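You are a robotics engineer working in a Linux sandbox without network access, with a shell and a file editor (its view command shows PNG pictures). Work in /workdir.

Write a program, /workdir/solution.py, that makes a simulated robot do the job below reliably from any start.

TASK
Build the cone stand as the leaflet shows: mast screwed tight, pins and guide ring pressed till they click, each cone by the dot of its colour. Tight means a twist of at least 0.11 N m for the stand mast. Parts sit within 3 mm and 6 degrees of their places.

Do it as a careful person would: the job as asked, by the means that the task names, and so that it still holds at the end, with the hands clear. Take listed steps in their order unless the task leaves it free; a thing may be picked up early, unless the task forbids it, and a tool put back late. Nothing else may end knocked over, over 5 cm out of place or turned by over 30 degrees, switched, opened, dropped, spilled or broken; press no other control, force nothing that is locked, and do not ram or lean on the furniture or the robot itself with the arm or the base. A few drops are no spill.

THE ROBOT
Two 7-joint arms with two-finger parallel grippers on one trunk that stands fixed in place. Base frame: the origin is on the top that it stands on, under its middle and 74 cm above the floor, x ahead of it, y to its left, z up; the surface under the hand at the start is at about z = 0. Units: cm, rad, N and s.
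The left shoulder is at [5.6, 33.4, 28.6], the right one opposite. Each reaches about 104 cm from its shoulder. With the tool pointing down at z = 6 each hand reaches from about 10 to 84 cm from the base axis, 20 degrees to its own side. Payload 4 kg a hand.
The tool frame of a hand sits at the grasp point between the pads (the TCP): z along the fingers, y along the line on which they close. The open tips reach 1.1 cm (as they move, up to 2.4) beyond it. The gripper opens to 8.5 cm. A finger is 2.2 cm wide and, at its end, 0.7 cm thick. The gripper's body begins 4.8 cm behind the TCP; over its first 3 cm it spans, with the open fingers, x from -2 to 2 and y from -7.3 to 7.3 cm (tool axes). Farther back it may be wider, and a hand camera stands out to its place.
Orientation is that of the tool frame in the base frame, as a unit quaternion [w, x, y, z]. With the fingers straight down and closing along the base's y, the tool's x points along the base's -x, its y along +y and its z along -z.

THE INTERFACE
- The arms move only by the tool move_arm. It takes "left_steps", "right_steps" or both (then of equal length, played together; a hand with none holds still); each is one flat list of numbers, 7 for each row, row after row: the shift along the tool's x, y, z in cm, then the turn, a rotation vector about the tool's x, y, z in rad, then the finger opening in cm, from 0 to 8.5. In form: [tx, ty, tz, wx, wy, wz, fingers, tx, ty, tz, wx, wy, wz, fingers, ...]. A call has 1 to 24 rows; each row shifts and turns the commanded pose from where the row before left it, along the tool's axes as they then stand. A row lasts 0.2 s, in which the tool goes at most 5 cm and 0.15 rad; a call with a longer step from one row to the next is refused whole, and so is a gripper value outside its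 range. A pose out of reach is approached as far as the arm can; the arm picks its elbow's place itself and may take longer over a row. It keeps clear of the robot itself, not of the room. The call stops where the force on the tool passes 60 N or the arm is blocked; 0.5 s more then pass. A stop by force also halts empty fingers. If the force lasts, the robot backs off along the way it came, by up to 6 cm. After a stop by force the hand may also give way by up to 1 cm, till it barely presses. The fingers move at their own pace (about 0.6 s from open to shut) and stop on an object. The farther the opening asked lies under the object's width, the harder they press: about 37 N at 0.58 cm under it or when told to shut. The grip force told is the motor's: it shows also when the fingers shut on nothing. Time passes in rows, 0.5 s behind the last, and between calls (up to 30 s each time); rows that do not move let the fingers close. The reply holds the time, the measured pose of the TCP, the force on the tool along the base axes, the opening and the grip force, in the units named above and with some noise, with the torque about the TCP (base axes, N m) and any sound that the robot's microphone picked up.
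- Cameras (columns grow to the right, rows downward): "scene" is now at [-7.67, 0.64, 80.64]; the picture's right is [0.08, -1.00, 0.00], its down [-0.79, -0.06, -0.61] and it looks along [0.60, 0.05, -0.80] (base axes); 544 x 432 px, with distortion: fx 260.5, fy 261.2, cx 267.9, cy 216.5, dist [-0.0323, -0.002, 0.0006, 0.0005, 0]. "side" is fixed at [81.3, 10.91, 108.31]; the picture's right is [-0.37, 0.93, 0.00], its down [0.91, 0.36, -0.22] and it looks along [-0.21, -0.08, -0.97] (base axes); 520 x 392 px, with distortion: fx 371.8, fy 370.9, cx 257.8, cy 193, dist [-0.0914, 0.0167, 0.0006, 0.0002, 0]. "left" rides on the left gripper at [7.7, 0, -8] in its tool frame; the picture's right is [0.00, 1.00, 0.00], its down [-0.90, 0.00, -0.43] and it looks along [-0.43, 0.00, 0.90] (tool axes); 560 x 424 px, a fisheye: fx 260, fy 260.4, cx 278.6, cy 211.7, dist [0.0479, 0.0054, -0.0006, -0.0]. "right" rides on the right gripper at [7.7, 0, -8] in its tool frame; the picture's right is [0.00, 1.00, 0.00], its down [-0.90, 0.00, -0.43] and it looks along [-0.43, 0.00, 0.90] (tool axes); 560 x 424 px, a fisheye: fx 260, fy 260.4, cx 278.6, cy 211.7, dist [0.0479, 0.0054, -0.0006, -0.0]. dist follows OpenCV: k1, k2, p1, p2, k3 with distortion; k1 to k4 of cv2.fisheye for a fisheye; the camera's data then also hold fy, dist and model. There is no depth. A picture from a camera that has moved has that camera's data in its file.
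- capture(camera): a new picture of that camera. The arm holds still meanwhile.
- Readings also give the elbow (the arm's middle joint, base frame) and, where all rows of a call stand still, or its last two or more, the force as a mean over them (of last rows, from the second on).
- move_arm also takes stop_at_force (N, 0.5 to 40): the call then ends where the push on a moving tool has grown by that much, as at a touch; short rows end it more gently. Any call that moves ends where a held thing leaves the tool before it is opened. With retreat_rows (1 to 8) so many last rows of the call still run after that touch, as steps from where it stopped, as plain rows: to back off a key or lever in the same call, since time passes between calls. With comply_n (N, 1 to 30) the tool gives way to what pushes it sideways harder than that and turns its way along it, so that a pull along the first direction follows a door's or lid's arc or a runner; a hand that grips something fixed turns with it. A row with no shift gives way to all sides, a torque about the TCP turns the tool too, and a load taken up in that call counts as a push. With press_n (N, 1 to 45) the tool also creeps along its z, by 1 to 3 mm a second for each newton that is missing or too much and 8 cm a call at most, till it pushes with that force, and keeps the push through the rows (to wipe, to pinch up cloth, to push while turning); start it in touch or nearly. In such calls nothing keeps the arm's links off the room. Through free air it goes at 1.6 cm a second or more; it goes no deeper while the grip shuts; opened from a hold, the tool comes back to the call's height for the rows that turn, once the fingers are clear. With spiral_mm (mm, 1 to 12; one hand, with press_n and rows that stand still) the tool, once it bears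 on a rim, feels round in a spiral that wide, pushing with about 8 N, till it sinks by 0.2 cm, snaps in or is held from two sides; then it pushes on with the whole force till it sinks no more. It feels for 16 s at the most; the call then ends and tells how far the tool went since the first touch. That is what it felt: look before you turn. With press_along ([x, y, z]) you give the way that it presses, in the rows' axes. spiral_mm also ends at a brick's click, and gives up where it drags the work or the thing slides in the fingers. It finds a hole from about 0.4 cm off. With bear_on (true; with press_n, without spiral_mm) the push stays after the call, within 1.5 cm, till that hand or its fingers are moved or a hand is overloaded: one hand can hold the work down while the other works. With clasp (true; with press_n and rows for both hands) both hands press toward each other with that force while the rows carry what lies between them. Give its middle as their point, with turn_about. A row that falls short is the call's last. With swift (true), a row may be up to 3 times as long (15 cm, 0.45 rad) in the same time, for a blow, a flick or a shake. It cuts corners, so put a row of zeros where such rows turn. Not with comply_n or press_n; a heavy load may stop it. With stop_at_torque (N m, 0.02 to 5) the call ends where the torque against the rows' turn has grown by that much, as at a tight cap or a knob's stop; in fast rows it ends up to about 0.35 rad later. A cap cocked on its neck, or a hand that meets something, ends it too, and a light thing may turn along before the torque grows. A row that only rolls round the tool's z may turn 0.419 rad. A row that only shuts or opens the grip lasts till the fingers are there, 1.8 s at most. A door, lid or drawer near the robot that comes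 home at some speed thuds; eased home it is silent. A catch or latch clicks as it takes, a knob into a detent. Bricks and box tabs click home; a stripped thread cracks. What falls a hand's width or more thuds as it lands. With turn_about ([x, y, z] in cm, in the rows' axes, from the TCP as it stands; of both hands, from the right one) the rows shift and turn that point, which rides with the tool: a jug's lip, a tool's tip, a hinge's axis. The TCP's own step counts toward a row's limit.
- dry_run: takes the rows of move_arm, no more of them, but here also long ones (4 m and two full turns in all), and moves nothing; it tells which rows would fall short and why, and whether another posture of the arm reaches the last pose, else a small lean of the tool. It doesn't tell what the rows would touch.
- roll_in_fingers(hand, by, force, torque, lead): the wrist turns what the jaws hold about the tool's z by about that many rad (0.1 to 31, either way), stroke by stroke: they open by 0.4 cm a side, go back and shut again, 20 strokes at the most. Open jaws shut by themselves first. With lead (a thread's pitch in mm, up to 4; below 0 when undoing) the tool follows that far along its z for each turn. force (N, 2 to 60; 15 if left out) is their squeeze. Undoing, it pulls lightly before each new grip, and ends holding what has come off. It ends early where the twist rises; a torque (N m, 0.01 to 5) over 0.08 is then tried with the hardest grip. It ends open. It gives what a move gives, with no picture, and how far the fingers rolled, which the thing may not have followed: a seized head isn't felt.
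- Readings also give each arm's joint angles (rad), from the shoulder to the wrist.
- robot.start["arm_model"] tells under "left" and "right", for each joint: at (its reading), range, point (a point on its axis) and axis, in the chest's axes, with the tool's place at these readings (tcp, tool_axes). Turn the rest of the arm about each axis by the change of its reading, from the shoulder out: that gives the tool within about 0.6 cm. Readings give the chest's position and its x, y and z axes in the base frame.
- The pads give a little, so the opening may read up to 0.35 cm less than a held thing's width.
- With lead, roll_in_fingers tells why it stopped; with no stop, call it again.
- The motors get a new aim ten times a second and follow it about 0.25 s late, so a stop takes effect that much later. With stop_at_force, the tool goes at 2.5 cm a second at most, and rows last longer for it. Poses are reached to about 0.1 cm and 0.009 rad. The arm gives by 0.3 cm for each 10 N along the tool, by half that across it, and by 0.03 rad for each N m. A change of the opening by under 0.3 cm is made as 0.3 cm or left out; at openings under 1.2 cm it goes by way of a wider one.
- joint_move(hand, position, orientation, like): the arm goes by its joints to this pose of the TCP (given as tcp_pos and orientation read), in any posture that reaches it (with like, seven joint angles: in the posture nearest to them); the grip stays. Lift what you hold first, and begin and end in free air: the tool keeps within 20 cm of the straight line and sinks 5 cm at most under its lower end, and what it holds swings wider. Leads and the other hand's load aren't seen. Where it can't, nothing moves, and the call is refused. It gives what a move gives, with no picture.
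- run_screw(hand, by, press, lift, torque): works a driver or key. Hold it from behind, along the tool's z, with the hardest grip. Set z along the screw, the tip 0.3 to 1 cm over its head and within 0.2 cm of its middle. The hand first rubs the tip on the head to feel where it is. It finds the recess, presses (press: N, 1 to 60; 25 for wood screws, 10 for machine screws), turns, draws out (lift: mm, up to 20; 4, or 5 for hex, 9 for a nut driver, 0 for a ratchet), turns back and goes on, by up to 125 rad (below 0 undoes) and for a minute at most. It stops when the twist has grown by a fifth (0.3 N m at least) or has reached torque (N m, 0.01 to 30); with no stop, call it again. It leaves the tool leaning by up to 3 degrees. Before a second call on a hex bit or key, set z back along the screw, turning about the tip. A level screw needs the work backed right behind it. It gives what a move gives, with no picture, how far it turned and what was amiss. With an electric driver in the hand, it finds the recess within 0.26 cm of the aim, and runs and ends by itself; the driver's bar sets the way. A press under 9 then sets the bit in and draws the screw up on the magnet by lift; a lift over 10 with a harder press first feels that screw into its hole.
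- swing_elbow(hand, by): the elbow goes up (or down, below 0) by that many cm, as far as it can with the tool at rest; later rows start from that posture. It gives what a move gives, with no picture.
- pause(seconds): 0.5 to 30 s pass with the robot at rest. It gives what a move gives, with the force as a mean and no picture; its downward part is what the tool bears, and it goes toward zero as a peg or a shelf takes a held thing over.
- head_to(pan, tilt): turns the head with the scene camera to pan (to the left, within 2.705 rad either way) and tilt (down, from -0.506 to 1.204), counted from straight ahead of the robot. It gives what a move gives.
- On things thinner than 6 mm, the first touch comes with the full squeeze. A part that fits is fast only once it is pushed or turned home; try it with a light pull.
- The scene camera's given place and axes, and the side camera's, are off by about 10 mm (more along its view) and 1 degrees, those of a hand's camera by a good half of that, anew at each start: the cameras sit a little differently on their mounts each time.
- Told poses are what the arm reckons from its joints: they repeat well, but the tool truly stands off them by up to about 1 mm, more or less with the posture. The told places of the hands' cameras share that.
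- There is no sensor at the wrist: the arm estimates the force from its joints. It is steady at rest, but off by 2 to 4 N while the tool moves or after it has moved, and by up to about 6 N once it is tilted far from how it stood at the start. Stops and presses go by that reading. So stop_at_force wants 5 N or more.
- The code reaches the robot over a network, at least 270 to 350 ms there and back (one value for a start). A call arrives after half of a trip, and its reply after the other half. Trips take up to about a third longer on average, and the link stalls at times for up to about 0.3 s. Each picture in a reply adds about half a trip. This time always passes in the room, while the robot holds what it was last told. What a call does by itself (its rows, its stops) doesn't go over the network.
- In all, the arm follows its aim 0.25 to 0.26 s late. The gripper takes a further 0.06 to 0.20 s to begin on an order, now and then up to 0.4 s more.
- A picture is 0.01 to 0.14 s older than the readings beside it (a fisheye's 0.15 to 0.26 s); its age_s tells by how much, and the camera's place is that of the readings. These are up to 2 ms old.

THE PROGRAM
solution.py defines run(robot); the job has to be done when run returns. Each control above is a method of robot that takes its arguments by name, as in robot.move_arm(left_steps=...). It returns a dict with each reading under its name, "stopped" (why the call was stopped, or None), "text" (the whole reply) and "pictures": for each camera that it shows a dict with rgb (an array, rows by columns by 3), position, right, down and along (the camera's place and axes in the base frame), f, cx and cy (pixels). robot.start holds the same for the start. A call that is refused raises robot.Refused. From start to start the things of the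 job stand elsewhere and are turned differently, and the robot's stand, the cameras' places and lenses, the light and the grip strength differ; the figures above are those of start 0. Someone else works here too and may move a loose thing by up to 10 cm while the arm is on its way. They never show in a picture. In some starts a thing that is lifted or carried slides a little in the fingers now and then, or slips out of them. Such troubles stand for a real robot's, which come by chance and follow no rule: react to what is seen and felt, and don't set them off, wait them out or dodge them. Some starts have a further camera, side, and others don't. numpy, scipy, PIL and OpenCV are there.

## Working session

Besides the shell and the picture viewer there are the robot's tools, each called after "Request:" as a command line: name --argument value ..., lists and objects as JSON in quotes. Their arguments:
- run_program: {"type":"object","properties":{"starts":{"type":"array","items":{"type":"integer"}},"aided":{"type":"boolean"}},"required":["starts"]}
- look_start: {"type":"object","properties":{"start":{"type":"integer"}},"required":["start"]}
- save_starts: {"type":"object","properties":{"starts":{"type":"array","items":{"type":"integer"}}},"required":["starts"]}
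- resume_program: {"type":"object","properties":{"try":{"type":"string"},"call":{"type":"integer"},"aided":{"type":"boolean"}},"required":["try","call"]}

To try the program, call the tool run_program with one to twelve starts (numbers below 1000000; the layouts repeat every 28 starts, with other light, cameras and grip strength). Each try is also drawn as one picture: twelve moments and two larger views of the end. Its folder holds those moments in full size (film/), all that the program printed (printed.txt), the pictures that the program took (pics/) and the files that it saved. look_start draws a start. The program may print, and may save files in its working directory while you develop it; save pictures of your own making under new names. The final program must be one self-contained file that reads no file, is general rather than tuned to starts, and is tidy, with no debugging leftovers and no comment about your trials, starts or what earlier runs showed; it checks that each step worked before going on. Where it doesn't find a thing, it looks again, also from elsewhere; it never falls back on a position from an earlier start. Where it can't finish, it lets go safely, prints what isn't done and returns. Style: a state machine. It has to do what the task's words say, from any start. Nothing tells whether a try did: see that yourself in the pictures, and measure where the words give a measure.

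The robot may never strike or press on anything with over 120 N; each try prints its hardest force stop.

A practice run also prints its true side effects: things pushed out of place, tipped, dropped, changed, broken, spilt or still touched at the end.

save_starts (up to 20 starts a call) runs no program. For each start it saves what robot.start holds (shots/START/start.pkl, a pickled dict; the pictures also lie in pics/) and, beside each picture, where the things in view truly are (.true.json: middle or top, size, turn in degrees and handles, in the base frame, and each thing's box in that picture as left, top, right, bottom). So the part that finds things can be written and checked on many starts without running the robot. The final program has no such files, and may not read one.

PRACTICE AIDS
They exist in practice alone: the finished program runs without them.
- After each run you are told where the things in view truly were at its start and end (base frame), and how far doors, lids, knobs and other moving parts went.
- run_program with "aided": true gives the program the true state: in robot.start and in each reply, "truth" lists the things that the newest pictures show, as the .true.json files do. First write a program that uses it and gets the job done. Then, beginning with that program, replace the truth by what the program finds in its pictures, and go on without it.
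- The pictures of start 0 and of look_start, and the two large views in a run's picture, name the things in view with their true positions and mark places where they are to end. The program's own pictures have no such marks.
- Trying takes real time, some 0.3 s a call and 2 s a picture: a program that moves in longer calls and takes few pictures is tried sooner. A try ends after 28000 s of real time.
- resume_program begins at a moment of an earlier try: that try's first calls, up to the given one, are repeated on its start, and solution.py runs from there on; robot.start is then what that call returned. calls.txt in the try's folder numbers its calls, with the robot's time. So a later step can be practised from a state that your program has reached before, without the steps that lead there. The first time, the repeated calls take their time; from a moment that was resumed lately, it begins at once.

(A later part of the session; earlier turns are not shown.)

```bash
cd /workdir; cat src/a_geometry.py src/e_hand.py
```

```text
"""Builds the cone stand in the leaflet's order: mast, pins, holders, cones, guide ring.

Lengths are in cm, angles in rad, forces in N. Every part is a solid of revolution whose
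own frame has its origin in the middle of its lower end and z along its axis.
"""
import collections
import itertools

import cv2
import numpy as np
from scipy.ndimage import gaussian_filter1d
from scipy.optimize import least_squares
from scipy.spatial import ConvexHull
from scipy.spatial.distance import cdist
from scipy.spatial.transform import Rotation

# ---------------------------------------------------------------------------- geometry

X, Y, Z = np.eye(3)
DOWN = np.diag([-1.0, 1.0, -1.0])


def vec(*values):
    return np.array(values, float)


def norm(v):
    return np.sqrt(np.einsum("...i,...i", v, v))


def unit(v):
    return v / (norm(v)[..., None] + 1e-12)


def wrap(angle, period=2 * np.pi):
    return (angle + period / 2) % period - period / 2


def turn(rotvec):
    return Rotation.from_rotvec(rotvec).as_matrix()


def heading(angle):
    """Level unit vectors at these angles."""
    angle = np.asarray(angle, float)
    return np.stack([np.cos(angle), np.sin(angle), 0 * angle], -1)


def bearing(v):
    return np.arctan2(v[..., 1], v[..., 0])


def swing(a, b):
    """Rotation vector of the shortest turn from direction a to direction b."""
    axis = np.cross(a, b)
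    return unit(axis) * np.arctan2(norm(axis), np.sum(a * b, -1))[..., None]


def ramp(x, zero, one):
    return np.clip((x - zero) / (one - zero), 0, 1)


def angles(count):
    return np.arange(count) * 2 * np.pi / count


class Pose:
    def __init__(self, p=(0, 0, 0), R=np.eye(3)):
        self.p, self.R = np.array(p, float), R

    def __matmul__(self, other):
        return Pose(self.apply(other.p), self.R @ other.R)

    def inverse(self):
        return Pose(-self.R.T @ self.p, self.R.T)

    def apply(self, points):
        return points @ self.R.T + self.p

    def local(self, points):
        return (points - self.p) @ self.R

    def shifted(self, shift):
        return Pose(self.p + shift, self.R)

    def turned(self, rotvec, about):
        R = turn(rotvec)
        return Pose(about + R @ (self.p - about), R @ self.R)

    def at(self, height):
        """The point on the z axis at this height."""
        return self.p + height * self.axis

    @property
    def axis(self):
        return self.R[:, 2]

    @property
    def tilt(self):
        return np.arccos(np.clip(self.R[2, 2], -1, 1))

    @property
    def yaw(self):
        return bearing(self.R[:, 0])


# ---------------------------------------------------------------------------- the kit

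class Solid:
    """One evenly coloured piece of a part, given by its (height, radius) profile."""

    def __init__(self, look, *profile):
        self.look = look
        self.h, self.r = np.array(profile, float).T
        self.middle = (self.h[0] + self.h[-1]) / 2
        heights = np.linspace(self.h[0], self.h[-1], 9)[1:-1]
        ring = self.radius(heights)[:, None, None] * heading(angles(5))
        self.skin = (self.r[:, None, None] * heading(angles(12)) + self.h[:, None, None] * Z).reshape(-1, 3)
        self.inside = (0.75 * ring + heights[:, None, None] * Z).reshape(-1, 3)
        self.around = (ring + 0.6 * unit(ring) + heights[:, None, None] * Z).reshape(-1, 3)

    def radius(self, h):
        return np.interp(h, self.h, self.r, left=-1.0, right=-1.0)

    def crossed(self, eye, points, beyond=False, skin=0.02):
        """Whether the sight lines to these points (and on beyond them) pass through it."""
        ray = unit(points - eye)
        flat = np.maximum(ray[:, 0] ** 2 + ray[:, 1] ** 2, 1e-9)
        nearest = -(ray[:, :2] @ eye[:2]) / flat
        miss = eye[:2] @ eye[:2] - flat * nearest ** 2
        half = np.sqrt(np.maximum(self.r.max() ** 2 - miss, 0) / flat)
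        rise = np.where(abs(ray[:, 2]) < 1e-6, 1e-6, ray[:, 2])
        ends = np.sort((self.h[[0, -1]] + [skin, -skin] - eye[2]) / rise[:, None], 1)
        first = np.maximum(np.maximum(nearest - half, ends[:, 0]), 0)
        last = np.minimum(nearest + half, ends[:, 1])
        if not beyond:
            last = np.minimum(last, norm(points - eye) - 0.1)
        steps = first[:, None] + (last - first)[:, None] * np.linspace(0, 1, 40)
        q = eye + steps[..., None] * ray[:, None]
        return (last > first) & (norm(q[..., :2]) < self.radius(q[..., 2]) - skin).any(1)

    def outline(self, eye, spacing):
        """Points of the silhouette seen from eye, with its tangents and outward directions."""
        rows = []
        for h, r in zip(self.h, self.r):
            out = heading(angles(int(np.clip(2 * np.pi * r / spacing, 12, 64))))
            rows.append((r * out + h * Z, np.cross(Z, out), out))
        for h0, h1, r0, r1 in zip(self.h, self.h[1:], self.r, self.r[1:]):
            slope = (r1 - r0) / (h1 - h0)
            cosine = (r0 + slope * (eye[2] - h0)) / (norm(eye[:2]) + 1e-9)
            if h1 - h0 > 0.25 and abs(cosine) < 1:
                h = np.linspace(h0, h1, int(np.clip((h1 - h0) / spacing, 1, 30)) + 2)[1:-1, None]
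                for side in (-1, 1):
                    out = heading(bearing(eye) + side * np.arccos(cosine)) + 0 * h
                    rows.append(((r0 + slope * (h - h0)) * out + h * Z, Z + slope * out, out))
        points, tangents, outward = (np.vstack(column) for column in zip(*rows))
        keep = ~self.crossed(eye, points, beyond=True, skin=0.015)
        return points[keep], tangents[keep], outward[keep]


class Kind:
    """A sort of part: its pieces (the first is the one searched for) and how it is held."""

    def __init__(self, name, solids, grip_height, opening, lying):
        self.name, self.solids = name, solids
        self.grip_height = grip_height      # where the middle of the pads goes
        self.grip_width = self.width(grip_height)
        self.opening = opening              # of the fingers on their way to it
        self.lying = lying                  # on its side: height of the origin, rise of the axis
        self.length = max(solid.h[-1] for solid in solids)
        self.rims = vec(*[(0, side * self.radius(h), h) for h in np.linspace(0.02, 0.98, 12) * self.length
                          for side in (-1, 1)])
        self.balls = np.array([ball for h in np.arange(0.28, self.length, 0.7) for ball in self.balls_at(h)])

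    def radius(self, h):
        return np.max([solid.radius(h) for solid in self.solids], 0)

    def width(self, height):
        """What the fingers close to with the middle of the pads at this height."""
        return 2 * self.radius(height + np.linspace(-1.5, 1.5, 7)).max()

    def balls_at(self, h):
        """Balls (x, y, z, radius) that fill the part at this height."""
        radius = max(self.radius(h), self.radius(h + 0.4))
        size = min(radius, max(0.7, min(h, self.length - h) + 0.4))
        if size > radius - 0.45:
            return [(0, 0, min(h, self.length + 0.3 - radius), radius)]
        return [(*((radius - size) * out + h * Z), size) for out in heading(angles(8))]


def cone_kind(colour):
    thread = Solid(colour, (0.3, 2.33), (8.45, 1.74), (9.0, 1.0))
    core = Solid("steel", (9.0, 0.93), (9.99, 0.87))
    bore = Solid("shade", (9.99, 0.59), (10.0, 0.59))
    foot = Solid(None, (0.0, 2.42), (0.3, 2.42))
    return Kind(colour + " cone", [thread, core, bore, foot], 8.3, 6.2, (2.42, -0.07))


COLOURS = ("red", "yellow", "green", "blue")
MAST = Kind("mast", [Solid("purple", (16.9, 1.1), (19.9, 1.1)),
                     Solid("steel", (0.0, 0.8), (16.9, 0.8)),
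                     Solid("steel", (19.9, 0.4), (21.2, 0.4))], 18.2, 4.6, (0.8, 0.018))
PIN = Kind("pin", [Solid("purple", (0.0, 0.22), (0.12, 0.33), (1.2, 0.33), (1.201, 0.8), (1.5, 0.8),
                         (1.501, 0.4), (8.5, 0.4), (8.8, 0.22))], 3.85, 2.6, (0.87, -0.056))
HOLDER = Kind("holder", [Solid("dark", (0.3, 1.32), (4.05, 0.95), (4.2, 0.82)),
                         Solid("steel", (0.0, 2.2), (0.3, 2.2))], 3.7, 4.4, (2.1, -0.32))
RING = Kind("guide ring", [Solid("purple", (0.0, 1.08), (2.5, 1.08), (2.7, 0.92))], 2.6, 4.4, None)
CONES = {colour: cone_kind(colour) for colour in COLOURS}
KIT = {MAST: 1, PIN: 4, HOLDER: 4, **{cone: 1 for cone in CONES.values()}, RING: 1}

RING_RADIUS, WIRE_RADIUS = 7.05, 0.2
HOOP, SPOKES = heading(angles(48)), np.repeat(heading(angles(4)), 8, 0)
WIRES = WIRE_RADIUS * Z + np.vstack([RING_RADIUS * HOOP, SPOKES * np.tile(np.linspace(2, 6.3, 8), 4)[:, None]])
RING.rims = WIRES[1::2]
RING.balls = np.vstack([RING.balls, np.c_[RING.rims, np.full(len(RING.rims), 0.4)]])

BASE_HALF, BASE_TOP = 9.0, 1.8
CORNERS = vec([1, 1, 0], [-1, 1, 0], [-1, -1, 0], [1, -1, 0])
HOLES, HOLE_RADIUS = 5.0 * CORNERS + BASE_TOP * Z, 0.38
DOTS, DOT_RADIUS = 7.9 * CORNERS + BASE_TOP * Z, 0.74
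TRAY_FLOOR, PIN_IN_RACK, CRADLE_AXIS = 0.45, 0.8, 2.1

# The leaflet's stand is a wedge; its sheet leans back from the front edge.
LEAFLET = vec(*[(x, y, z) for x in (-21, 21) for y, z in ((-9.65, 0), (5.2, 26.5), (9.65, 0))])


class Part:
    def __init__(self, kind, pose):
        self.kind, self.pose = kind, pose
        self.slot = None                    # set once it is built in

    @property
    def centre(self):
        return self.pose.at(self.kind.length / 2)

    @property
    def balls(self):
        return np.c_[self.pose.apply(self.kind.balls[:, :3]), self.kind.balls[:, 3]]

    @property
    def upright(self):
        return self.pose.tilt < 0.5


# ---------------------------------------------------------------------------- the gripper

CAMERA_MOUNT = Pose((7.687, 0.0, -7.995), np.array([[0.0, -0.9026, -0.4305],
                                                    [1.0, 0.0, 0.0],
                                                    [0.0, -0.4305, 0.9026]]))
PAD_LENGTH = 3.75


def tip_reach(opening):
    """How far the fingertips stand beyond the TCP."""
    return 1.05 + 5.5 * (np.sqrt(1 - ((opening / 2 - 0.49) / 5.7) ** 2) - 0.751)


def gripper_hulls(opening):
    """Convex pieces of the gripper that its own camera sees, as corners in the tool frame."""
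    y, tip = opening / 2, tip_reach(opening)
    sections = [(1.2, [(y - 0.05, tip + 0.1), (y + 0.8, tip + 0.1), (y + 1.55, tip - 0.6),
                       (y + 1.55, tip - 4.2), (y - 0.05, tip - 4.2)]),
                (1.45, [(y + 0.6, tip - 3.5), (y + 3.0, tip - 3.7), (7.2, -6.0), (6.4, -8.8),
                        (y + 1.0, tip - 5.0)]),
                (2.05, [(y + 0.05, tip - 4.0), (y + 1.6, tip - 4.0), (2.2, -7.5), (0.5, -7.0)]),
                (2.05, [(0.0, -4.6), (2.2, -4.5), (4.4, -8.0), (0.0, -8.0)])]
    return [vec(*[(x, side * a, b) for a, b in section for x in (-half, half)])
            for half, section in sections for side in (-1, 1)]


def gripper_balls(opening):
    """Balls (x, y, z, radius) that fill the gripper, its camera and the wrist, in the tool frame."""
    y, tip, outer = opening / 2, tip_reach(opening), 4.9 + 0.1 * opening
    side = [(x, y + 0.42, tip - 0.48, 0.48) for x in (-0.68, 0, 0.68)]
    side += [(x, y + 0.72, tip - back, 0.78) for x in (-0.4, 0.4) for back in (1.4, 2.4, 3.4)]
    side += [(0, y + 1.7, tip - 4.9, 1.6), (0, (y + 1.7 + outer) / 2, tip / 2 - 5.5, 1.7),
             (0, outer, -6.2, 1.7), (0, 4.2, -8.2, 2.0), (0, 2.0, -7.6, 2.3),
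             (6.5, 3.0, -15.3, 1.9), (4.0, 3.2, -15.3, 1.8)]
    middle = [(0, 0, -6.9, 2.2), (-3.9, 0, -9, 2.0), (-3.9, 0, -11, 2.0), (8.3, 0, -9.7, 2.1),
              (5.5, 0, -11, 1.8), (6.5, 0, -15.3, 1.9), (0, 0, -27, 5.3), (0, 0, -31, 6.0)]
    middle += [(0, 0, -back, 3.95) for back in (11.5, 14, 17, 20, 23)]
    return np.vstack([side, np.array(side) * [1, -1, 1, 1], middle])


# ---------------------------------------------------------------------------- the hands

class Setback(Exception):
    """A step did not go as planned."""


class NoWay(Setback):
    """There is no clear way to a pose; nothing has moved."""


class Link:
    """The robot, its latest readings, and whether it has heard a part click home."""

    def __init__(self, robot):
        self.robot, self.readings = robot, robot.start
        self.clicked = False

    def call(self, control, **arguments):
        try:
            self.readings = getattr(self.robot, control)(**arguments)
        except self.robot.Refused as refusal:
            raise Setback(f"{control} was refused: {refusal}") from refusal
        self.clicked |= any(sound in str(self.readings.get("heard")) for sound in ("snap", "click"))
        return self.readings

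    def picture(self, camera):
        return self.robot.capture(camera=camera)["pictures"][camera]


class Hand(Arm):
    def __init__(self, link, name):
        super().__init__(name)
        self.link, self.name = link, name
        self.mount = CAMERA_MOUNT
        self.asked = min(self.opening, 8.5)
        self.load = None                    # the part in the fingers, posed in the tool frame
        self.camera_offset = told_camera(link.readings["pictures"][name]).p - (self.pose @ CAMERA_MOUNT).p
        self.parking = Pose((36, 62 * self.side, 33), turn((np.pi + 0.75 * self.side) * Z) @ DOWN)

    def reading(self, name):
        return self.link.readings[f"{self.name}_{name}"]

    @property
    def pose(self):
        R = Rotation.from_quat(np.roll(self.reading("orientation"), -1)).as_matrix()
        return Pose(self.reading("tcp_pos"), R)

    @property
    def opening(self):
        return self.reading("opening")

    @property
    def here(self):
        return self.coordinates([self.pose], -self.side * self.reading("joint angles")[6])[0]

    @property
    def carried(self):
        """The load, posed in the robot's frame."""
        return Part(self.load.kind, self.pose @ self.load.pose)

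    @property
    def holding(self):
        return self.asked == 0 and self.opening > 0.4

    @property
    def wound_up(self):
        """Whether the shoulder has turned over into the posture in which it soon meets its stop."""
        joints = self.reading("joint angles")
        return joints[1] < 0 or abs(joints[0]) > 2.2

    def tool_balls(self):
        if self.load:
            return np.vstack([gripper_balls(self.opening), self.load.balls])
        return np.unique(np.vstack([gripper_balls(self.opening), gripper_balls(self.asked)]), axis=0)

    def body(self):
        return self.balls(self.here[None], self.tool_balls(), np.array(self.reading("elbow")))[0]

    def look(self):
        picture = self.link.picture(self.name)
        tool = told_camera(picture).shifted(-self.camera_offset) @ CAMERA_MOUNT.inverse()
        return View(picture, self, tool, self.opening)

    def steps(self, poses):
        """The rows that lead from where the tool is through these poses."""
        moves = [a.inverse() @ b for a, b in zip([self.pose] + poses, poses)]
        rows = [[*move.p, *Rotation.from_matrix(move.R).as_rotvec(), self.asked] for move in moves]
        return {f"{self.name}_steps": np.ravel(rows).tolist()}

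    def follow(self, poses, **options):
        """Moves through the poses. Returns whether a touch that was asked for ended the move."""
        for i in range(0, len(poses), 24):
            stopped = self.link.call("move_arm", **self.steps(poses[i:i + 24]), **options)["stopped"]
            if self.load and not self.holding:
                raise Setback(f"the {self.load.kind.name} has left the fingers")
            if stopped and not options:
                raise Setback(f"the {self.name} arm was stopped: {stopped}")
            if stopped:
                return True
        return False

    def glide(self, goal, step=2.0, **options):
        """Goes straight to a nearby pose."""
        start = self.here
        end = self.coordinates([goal], self.twist(start[None])[0])[0]
        return self.follow(poses_of(between(start, end, step, 0.1)), **options)

    def shift(self, shift, step=2.0, **options):
        shares = np.linspace(0, 1, int(norm(shift) / step) + 2)[1:]
        return self.follow([self.pose.shifted(share * shift) for share in shares], **options)

    def centre(self, point, goal):
        """Shifts the tool until this point of its frame is at the goal, as nearly as the arm can."""
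        for _ in range(3):
            miss = goal - self.pose.apply(point)
            coarse = abs(miss) > [0.056, 0.056, 0.1]
            if not coarse.any():
                break
            self.shift(miss * coarse)

    def in_reach(self, route):
        count = 24 // (len(route) - 1)
        q = np.vstack([np.linspace(a, b, count + 1)[1:] for a, b in zip(route, route[1:])])
        try:
            return "fall short" not in self.link.robot.dry_run(**self.steps(poses_of(q)))["text"]
        except self.link.robot.Refused:
            return False

    def travel(self, goal, obstacles):
        """Goes round the obstacles to a pose."""
        router = Router(self, self.here, self.coordinates([goal])[0], self.tool_balls(), obstacles)
        route = next(filter(self.in_reach, router.routes()), None)
        if route is None:
            raise NoWay(f"the {self.name} hand finds no clear way to {goal.p.round()}")
        legs = [between(a, b, 3.0 if self.load else 4.3, 0.13) for a, b in zip(route, route[1:])]
        self.follow(poses_of(np.vstack([np.vstack([leg, leg[-1]]) for leg in legs])))
        if norm(self.pose.p - goal.p) > 1.0 or norm(self.pose.R - goal.R).max() > 0.08:
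            raise Setback(f"the {self.name} hand fell short of {goal.p.round()}")

    def unwind(self):
        """Takes the plain posture at the parking place."""
        orientation = np.roll(Rotation.from_matrix(self.parking.R).as_quat(), 1)
        self.link.call("joint_move", hand=self.name, position=self.parking.p.tolist(),
                       orientation=orientation.tolist(), like=[-0.75 * self.side, 0.3, 0, 1.5, 0, 1.3, 0])

    def grip(self, opening):
        self.asked = opening
        self.follow([self.pose] * 2)

    def closes_on(self, width):
        self.grip(0)
        return abs(self.opening - width) < 0.45

    def press(self, force, rows=6, **options):
        """Pushes straight down on the spot."""
        self.follow([self.pose] * rows, press_n=force, press_along=(-self.pose.R[2]).tolist(), **options)

    @staticmethod
    def viewpoints(aim, distance, leans, aside=0.0):
        """Tool poses at these leans from which the camera has aim this far ahead and to its right."""
        sight = CAMERA_MOUNT.p + distance * vec(-0.3, 0, 0.954) + aside * Y
        spins = turn(angles(16)[:, None] * Z) @ DOWN
        return [Pose(aim - R @ sight, R) for lean in leans for R in turn(lean) @ spins]
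```

```bash
cd /workdir; cat src/b_vision.py
```

```text
# ---------------------------------------------------------------------------- pictures

class View:
    """A picture with its camera. A hand camera's view also knows the tool's pose."""

    def __init__(self, picture, hand=None, tool=None, opening=None):
        self.rgb = picture["rgb"].astype(np.float32)
        self.focal = vec(picture["f"], picture.get("fy", picture["f"]))
        self.centre = vec(picture["cx"], picture["cy"])
        self.dist = np.r_[picture.get("dist", []), np.zeros(5)]
        self.fisheye = picture.get("model") == "fisheye"
        self.camera = told_camera(picture)
        self.hand, self.tool, self.opening = hand, tool, opening
        self.looks = {}
        self.usable = np.ones(self.rgb.shape[:2], np.uint8)
        if hand is not None:
            self.remount(hand.mount)

    def remount(self, mount):
        """Places the camera by this pose on the tool and masks the gripper out."""
        self.camera = self.tool @ mount
        self.usable[:] = 0
        cv2.circle(self.usable, tuple(int(c) for c in self.centre), int(1.1 * self.focal[0]), 1, -1)
        self.mask_gripper(self.tool, self.opening)

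    def mask_gripper(self, tool, opening):
        usable = self.without([tool.apply(corners) for corners in gripper_hulls(opening)])
        self.usable = cv2.erode(usable, np.ones((3, 3), np.uint8))

    def without(self, bodies):
        """The usable pixels that none of these convex bodies covers."""
        mask = self.usable.copy()
        for corners in bodies:
            if np.all(self.camera.local(corners)[:, 2] > -3):
                cv2.fillConvexPoly(mask, cv2.convexHull(self.project(corners).astype(np.int32)), 0)
        return mask

    def project(self, points, camera=None):
        q = (camera or self.camera).local(points)
        k, r = self.dist, norm(q[..., :2]) + 1e-12
        if self.fisheye:
            t = np.arctan2(r, q[..., 2])
            s = t * t
            m = q[..., :2] * (t * (1 + s * (k[0] + s * (k[1] + s * (k[2] + s * k[3])))) / r)[..., None]
        else:
            depth = np.maximum(q[..., 2], r / 1.8)
            x, y = q[..., 0] / depth, q[..., 1] / depth
            s = x * x + y * y
            gain = 1 + s * (k[0] + s * (k[1] + s * k[4]))
            m = np.stack([x * gain + 2 * k[2] * x * y + k[3] * (s + 2 * x * x),
                          y * gain + k[2] * (s + 2 * y * y) + 2 * k[3] * x * y], -1)
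        return m * self.focal + self.centre

    def rays(self, pixels):
        m, k = (pixels - self.centre) / self.focal, self.dist
        t = d = norm(m)
        for _ in range(8):
            t = d / (1 + t * t * (k[0] + t * t * k[1]))
        t = t if self.fisheye else np.arctan(t)
        return np.c_[unit(m) * np.sin(t)[:, None], np.cos(t)] @ self.camera.R.T

    def pixel_size(self, point):
        return norm(point - self.camera.p) / self.focal[0]

    @staticmethod
    def read(image, pixels, method=cv2.INTER_LINEAR):
        """The image's values at any array of pixel positions; zero outside it."""
        flat = pixels.reshape(-1, 2).astype(np.float32)
        padded = np.vstack([flat, np.zeros((1024 - len(flat) % 1024, 2), np.float32)])
        values = cv2.remap(image, padded.reshape(-1, 1024, 2), None, method)
        return values.reshape(-1, *image.shape[2:])[:len(flat)].reshape(
            pixels.shape[:-1] + image.shape[2:])

    def shows(self, pixels):
        return self.read(self.usable, pixels, cv2.INTER_NEAREST) > 0

    def look(self, name):
        """For each pixel, from 0 to 1, how much it looks like this material."""
        if not self.looks:
            self.looks = material_maps(self.rgb)
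        return self.looks[name]


def told_camera(picture):
    u, _, v = np.linalg.svd(np.array([picture["right"], picture["down"], picture["along"]]).T)
    return Pose(picture["position"], u @ v)


def material_maps(rgb):
    smooth = cv2.GaussianBlur(rgb, (0, 0), 0.7)
    log = np.log(smooth + 8)
    red, blue = log[..., 0] - log[..., 1], log[..., 2] - log[..., 1]
    value = smooth.max(-1) / np.percentile(smooth.max(-1), 90)
    chroma = np.maximum(np.maximum(red, blue), 0) - np.minimum(np.minimum(red, blue), 0)
    slope = np.sqrt(sum(np.sum(np.gradient(smooth, axis=axis) ** 2, -1) for axis in (0, 1)))
    maps = {
        "edge": cv2.GaussianBlur(slope / (slope + 20), (0, 0), 1.2),
        "purple": ramp(red + blue, 0.12, 0.35) * ramp(red - blue, -0.4, -0.2)
        * ramp(red - blue + 0.7 * ramp(value, 0.4, 0.9), 0.75, 0.5),
        "red": ramp(red, 0.2, 0.5) * ramp(0.22 * red - blue, -0.04, 0.04)
        * ramp(0.7 * red + blue, -0.05, 0.1),
        "yellow": ramp(-blue, 0.3, 0.55) * ramp(-0.4 * blue - red, -0.03, 0.08) * ramp(red, -0.2, -0.05),
        "green": ramp(-np.maximum(red, blue), 0.1, 0.28),
        "blue": ramp(blue, 0.18, 0.33) * ramp(-red, -0.08, 0.05) * ramp(blue + 0.6 * red, -0.05, 0.06),
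        "dark": ramp(value, 0.72, 0.45) * ramp(chroma * np.sqrt(np.minimum(value, 0.3) / 0.3), 0.3, 0.18),
        "steel": ramp(chroma, 0.32, 0.18),
        "shade": ramp(chroma, 0.5, 0.3),
        "table": ramp(blue - red, 0.1, 0.2) * ramp(-red, 0.04, 0.1) * ramp(blue, -0.12, -0.04),
        "white": ramp(value, 0.5, 0.75) * ramp(chroma, 0.3, 0.18),
    }
    return {name: image.astype(np.float32) for name, image in maps.items()}


def hidden(eye, points, parts, skip=None):
    """Whether any of these parts stands between the eye and the points."""
    covered = np.zeros(len(points), bool)
    if not len(points):
        return covered
    rays = unit(points - eye)
    for part in parts:
        if norm(np.cross(rays, part.centre - eye)).min() < part.kind.length / 2 + 2.5:
            for solid in part.kind.solids:
                if solid is not skip:
                    covered |= solid.crossed(part.pose.local(eye), part.pose.local(points),
                                             skin=0.02 if skip else -0.08)
    return covered


def peak(scores, offsets):
    """Place and height of each row's maximum, between the samples."""
    i = np.arange(len(scores))
    k = scores[:, 1:-1].argmax(1) + 1
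    a, b, c = scores[i, k - 1], scores[i, k], scores[i, k + 1]
    shift = np.clip((a - c) / np.minimum(2 * (a - 2 * b + c), -1e-9), -1, 1)
    return offsets[k] + shift * (offsets[1] - offsets[0]), b


# ---------------------------------------------------------------------------- finding the base

def find_base(view, near, reach):
    """The likeliest pose of the base (up to quarter turns) within reach of a point, and its score."""
    cell = 0.25
    steps = np.arange(-reach - 12, reach + 12, cell)
    xs, ys = near[0] + steps, near[1] + steps
    grid = np.stack(np.broadcast_arrays(xs[:, None], ys, BASE_TOP), -1)
    pixels = view.project(grid)
    shown = view.shows(pixels)
    plate = view.read(view.rgb.min(-1), pixels)
    closed = cv2.morphologyEx(plate, cv2.MORPH_CLOSE, np.ones((9, 9), np.uint8))
    spots = ramp(1 - plate / (closed + 1), 0.08, 0.35) * shown
    spots = cv2.GaussianBlur(cv2.dilate(spots, np.ones((3, 3), np.uint8)), (0, 0), 1.2)
    plain = view.read(view.look("white"), pixels) * shown - spots
    within = norm((grid - near)[..., :2]) < reach
    between = np.vstack([r * heading(angles(4)) for r in (3.5, 5.5, 7.5)] + [3.0 * CORNERS])

    def total(image, offsets):
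        return sum(np.roll(image, tuple(-np.rint(o[:2] / cell).astype(int)), (0, 1))
                   for o in offsets) / len(offsets)

    best = (-1.0, None)
    for yaw in np.arange(0, np.pi / 2, 0.045):
        R = turn(yaw * Z)
        score = total(spots, np.vstack([HOLES, DOTS]) @ R.T) * np.maximum(total(plain, between @ R.T), 0)
        i, j = np.unravel_index((score * within).argmax(), score.shape)
        if score[i, j] > best[0]:
            best = (score[i, j], Pose((xs[i], ys[j], 0), R))
    return best[1], best[0]


def refind_base(view, known):
    """The base near its known place, and turned as nearly as can be like it."""
    base, _ = find_base(view, known.p, 13)
    return level_pose([*base.p[:2], known.yaw + wrap(base.yaw - known.yaw, np.pi / 2)])


def base_marks(view, base, parts, slack):
    """The holes and dots that the view shows: their places on the base, and their pixels."""
    out = heading(angles(32))
    design = np.c_[out[:, :2], np.ones(32)]
    marks, pixels = [], []
    for mark, radius in [(m, HOLE_RADIUS) for m in HOLES] + [(m, DOT_RADIUS) for m in DOTS]:
        centre = base.apply(mark)
        rim = centre + (radius + 0.15) * out
        free = view.shows(view.project(rim)) & ~hidden(view.camera.p, rim, parts)
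        if free.mean() < 0.7:
            continue
        tolerance = max(0.03, 0.4 * view.pixel_size(centre))
        for window in (slack, 0.3, 0.22):
            radii = np.linspace(max(radius - window, 0.02), radius + window, 41)
            values = view.read(view.rgb, view.project(centre + out[:, None] * radii[:, None])).min(-1)
            sigma = 0.6 * view.pixel_size(centre) / (radii[1] - radii[0])
            edge, _ = peak(gaussian_filter1d(values, sigma, order=1, mode="nearest"), radii)
            weight = free.astype(float)
            for _ in range(6):
                circle = np.linalg.lstsq(design * weight[:, None], edge * weight, rcond=None)[0]
                error = edge - design @ circle
                weight = free / np.sqrt(1 + (error / tolerance) ** 4)
            centre = centre + vec(circle[0], circle[1], 0)
        contrast = np.median(values[free, -1] - values[free, 0])
        if (np.mean(free & (abs(error) < 1.5 * tolerance)) > 0.62 and contrast > 12
                and abs(circle[2] - radius) < 0.06 + tolerance):
            marks.append(mark)
            pixels.append(view.project(centre))
    return np.array(marks).reshape(-1, 3), np.array(pixels).reshape(-1, 2)


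def level_pose(x):
    return Pose((x[0], x[1], 0), turn(x[2] * Z))


def fit_base(view, base, parts, slack=0.5):
    """Refines the base's pose from one view; returns it and the number of marks that agree."""
    agree = 0
    for window in (slack, 0.3):
        marks, pixels = base_marks(view, base, parts, window)
        if len(marks) < 2:
            return base, 0

        def residuals(x):
            return np.r_[(view.project(level_pose(x).apply(marks)) - pixels).ravel(), 40 * (x[2] - base.yaw)]

        fit = least_squares(residuals, [*base.p[:2], base.yaw], loss="soft_l1", f_scale=0.3)
        base, agree = level_pose(fit.x), int(np.sum(norm(fit.fun[:-1].reshape(-1, 2)) < 1.5))
    return base, agree


def fit_mount(views, sightings, base):
    """Solves for the camera's place on the tool and the base's pose; also gives each view's error."""
    def mount(x):
        return CAMERA_MOUNT @ Pose(x[3:6], turn(x[6:9]))

    def errors(x):
        return [view.project(level_pose(x).apply(marks), view.tool @ mount(x)) - pixels
                for view, (marks, pixels) in zip(views, sightings)]

    def residuals(x):
        return np.r_[np.vstack(errors(x)).ravel(), 0.3 * x[3:6] / 0.6, 0.3 * x[6:9] / 0.015]

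    x = least_squares(residuals, np.r_[base.p[:2], base.yaw, np.zeros(6)],
                      loss="soft_l1", f_scale=0.4, x_scale=[1, 1, 0.1, 1, 1, 1, 0.05, 0.05, 0.05]).x
    return mount(x), level_pose(x), [np.median(norm(e)) for e in errors(x)]


def sight_base(view, base):
    """The base's pose and marks in a view whose camera is only roughly placed, or None."""
    for slack, needed in ((0.6, 3), (0.5, 4), (0.35, 5)):
        sighting = base_marks(view, base, [], slack)
        if len(sighting[0]) < needed:
            return None
        mount, base, errors = fit_mount([view], [sighting], base)
        view.remount(mount)
    return (base, sighting) if errors[0] < 1 else None


def dot_colours(views, base):
    """The colour of the dot at each corner, as the best one-to-one match over the views."""
    hues = dict(zip(COLOURS, heading(np.radians([0, 55, 125, 220]))))
    tints = np.zeros((4, 3))
    for view in views:
        pixels = view.project(base.apply(DOTS[:, None] + 0.3 * CORNERS))
        colour = view.read(view.rgb, pixels).mean(1) * view.shows(pixels).all(1)[:, None]
        tints += colour @ heading(angles(3))
    return max(itertools.permutations(COLOURS),
               key=lambda order: sum(unit(tint) @ hues[c] for tint, c in zip(tints, order)))


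# ---------------------------------------------------------------------------- finding parts

def image_normals(view, points, tangents):
    pixels = view.project(points)
    along = unit(view.project(points + 0.02 * tangents) - pixels)
    return pixels, np.stack([along[:, 1], -along[:, 0]], -1)


def edge_strength(view, pixels, normals, offsets):
    """Relative colour gradient along each normal, and the pixels that it was read at."""
    line = pixels[:, None] + normals[:, None] * offsets[..., None]
    colours = view.read(view.rgb, line)
    slope = norm(gaussian_filter1d(colours, 1.3, axis=1, order=1, mode="nearest"))
    return slope, line


def solid_edges(view, part, solid, others, window):
    """Silhouette points of a piece with the offset (px) and weight of the nearest fitting edge."""
    eye, pose = view.camera.p, part.pose
    points, tangents, outward = solid.outline(pose.local(eye), 3 * view.pixel_size(pose.at(solid.middle)))
    points, tangents, outward = pose.apply(points), tangents @ pose.R.T, outward @ pose.R.T
    pixels, normals = image_normals(view, points, tangents)
    normals *= np.sign(np.sum((view.project(points + 0.02 * outward) - pixels) * normals, -1))[:, None]
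    keep = view.shows(pixels) & view.shows(pixels + 2.5 * normals) & view.shows(pixels - 2.5 * normals)
    keep[keep] = ~(hidden(eye, points[keep], others) | hidden(eye, points[keep], [part], solid))
    points, pixels, normals = points[keep], pixels[keep], normals[keep]
    offsets = np.arange(-window - 3, window + 3.1, 0.5)
    slope, line = edge_strength(view, pixels, normals, offsets)
    match = view.read(view.look(solid.look), line)
    inner, outer = np.roll(match, 4, 1), np.roll(match, -4, 1)
    fitting = inner if solid.look == "steel" else inner * ramp(inner - outer, -0.35, 0.4)
    if solid.look in ("dark", "shade"):
        grey = view.read(view.rgb, line).max(-1)
        fitting = inner * ramp(np.roll(grey, -4, 1) / (np.roll(grey, 4, 1) + 5), 1.0, 1.3)
    prior = np.exp(-0.5 * (offsets / (0.7 * window)) ** 2) * (abs(offsets) <= window)
    scores = slope / (slope + 25) * (0.18 + 0.82 * fitting) * prior * view.shows(line)
    rough, strength = peak(scores, offsets)
    exact, _ = peak(slope * (abs(offsets - rough[:, None]) < 1.3), offsets)
    return points, normals, exact, ramp(strength, 0.04, 0.16)


def wire_edges(view, part, others, window):
    """The same for the middle lines of the guide ring's hoop and spokes."""
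    points = part.pose.apply(WIRES)
    pixels, normals = image_normals(view, points, np.vstack([np.cross(Z, HOOP), SPOKES]) @ part.pose.R.T)
    keep = view.shows(pixels + 4 * normals) & view.shows(pixels - 4 * normals)
    keep[keep] = ~hidden(view.camera.p, points[keep], others + [part])
    points, pixels, normals = points[keep], pixels[keep], normals[keep]
    offsets = np.arange(-window - 2, window + 2.1, 0.5)
    half = (WIRE_RADIUS / view.pixel_size(points))[:, None]
    sides = [edge_strength(view, pixels, normals, offsets + side * half)[0] for side in (-1, 1)]
    slope = np.sqrt(sides[0] * sides[1])
    place, strength = peak(slope / (slope + 25) * np.exp(-0.5 * (offsets / window) ** 2), offsets)
    return points, normals, place, 0.5 * ramp(strength, 0.04, 0.16)


def part_edges(view, part, others, window):
    """Measured edges of a part, piece by piece; the last entry tells true edges from lines."""
    found = [(*solid_edges(view, part, solid, others, window), 1.0)
             for solid in part.kind.solids if solid.look]
    if part.kind is RING:
        found.append((*wire_edges(view, part, others, window), 0.0))
    return found


def fit_part(views, kind, pose, others, spread, frame=np.eye(3), windows=(7, 4, 2.5, 2)):
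    """Moves a part's outline onto the edges in the views.

    spread gives the expected shift along and turn about the axes of frame. Returns the
    part and the share of its visible outline that lies on an edge.
    """
    part, start = Part(kind, pose), pose
    pivot = pose.at(kind.grip_height)
    stiffness = np.diag(0.5 / np.r_[spread, 0.25]) ** 2
    x = np.zeros(7)
    for window in windows:
        rows, offsets, weights = [], [], []
        for view in views:
            for points, normals, offset, weight, swell in part_edges(view, part, others, window):
                pixels, arm = view.project(points), points - pivot - frame @ x[:3]
                moves = [axis + 0 * arm for axis in frame.T] + [np.cross(axis, arm) for axis in frame.T]
                rates = [np.sum((view.project(points + 1e-3 * m) - pixels) * normals, -1) * 1e3 for m in moves]
                rows.append(np.c_[np.array(rates).T, np.full(len(points), swell)])
                offsets.append(offset - swell * x[6])
                weights.append(weight)
        rows, offsets, weights = np.vstack(rows), np.concatenate(offsets), np.concatenate(weights)
        if len(offsets) < 8:
            return part, 0.0
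        step = np.zeros(7)
        for scale in np.geomspace(window, max(0.5, window / 5), 6):
            w = 0.3 * weights / (1 + ((offsets - rows @ step) / scale) ** 2) ** 2
            step = np.linalg.solve(rows.T @ (w[:, None] * rows) + stiffness,
                                   rows.T @ (w * offsets) - stiffness @ x)
        x += step
        part = Part(kind, start.turned(frame @ x[3:6], pivot).shifted(frame @ x[:3]))
    return part, np.sum((weights > 0.2) & (abs(offsets - rows @ step) < 1.1)) / (len(offsets) + 6)


def filling(view, part, others):
    """How much of a part's main piece is in sight, and how much of that has its colour."""
    solid = part.kind.solids[0]
    points = part.pose.apply(solid.inside)
    pixels = view.project(points)
    seen = view.shows(pixels) & ~hidden(view.camera.p, points, others)
    share = seen.mean()
    seen &= ~hidden(view.camera.p, points, [part], solid)
    return share, float(view.read(view.look(solid.look), pixels)[seen].mean()) if seen.any() else 0.0
```

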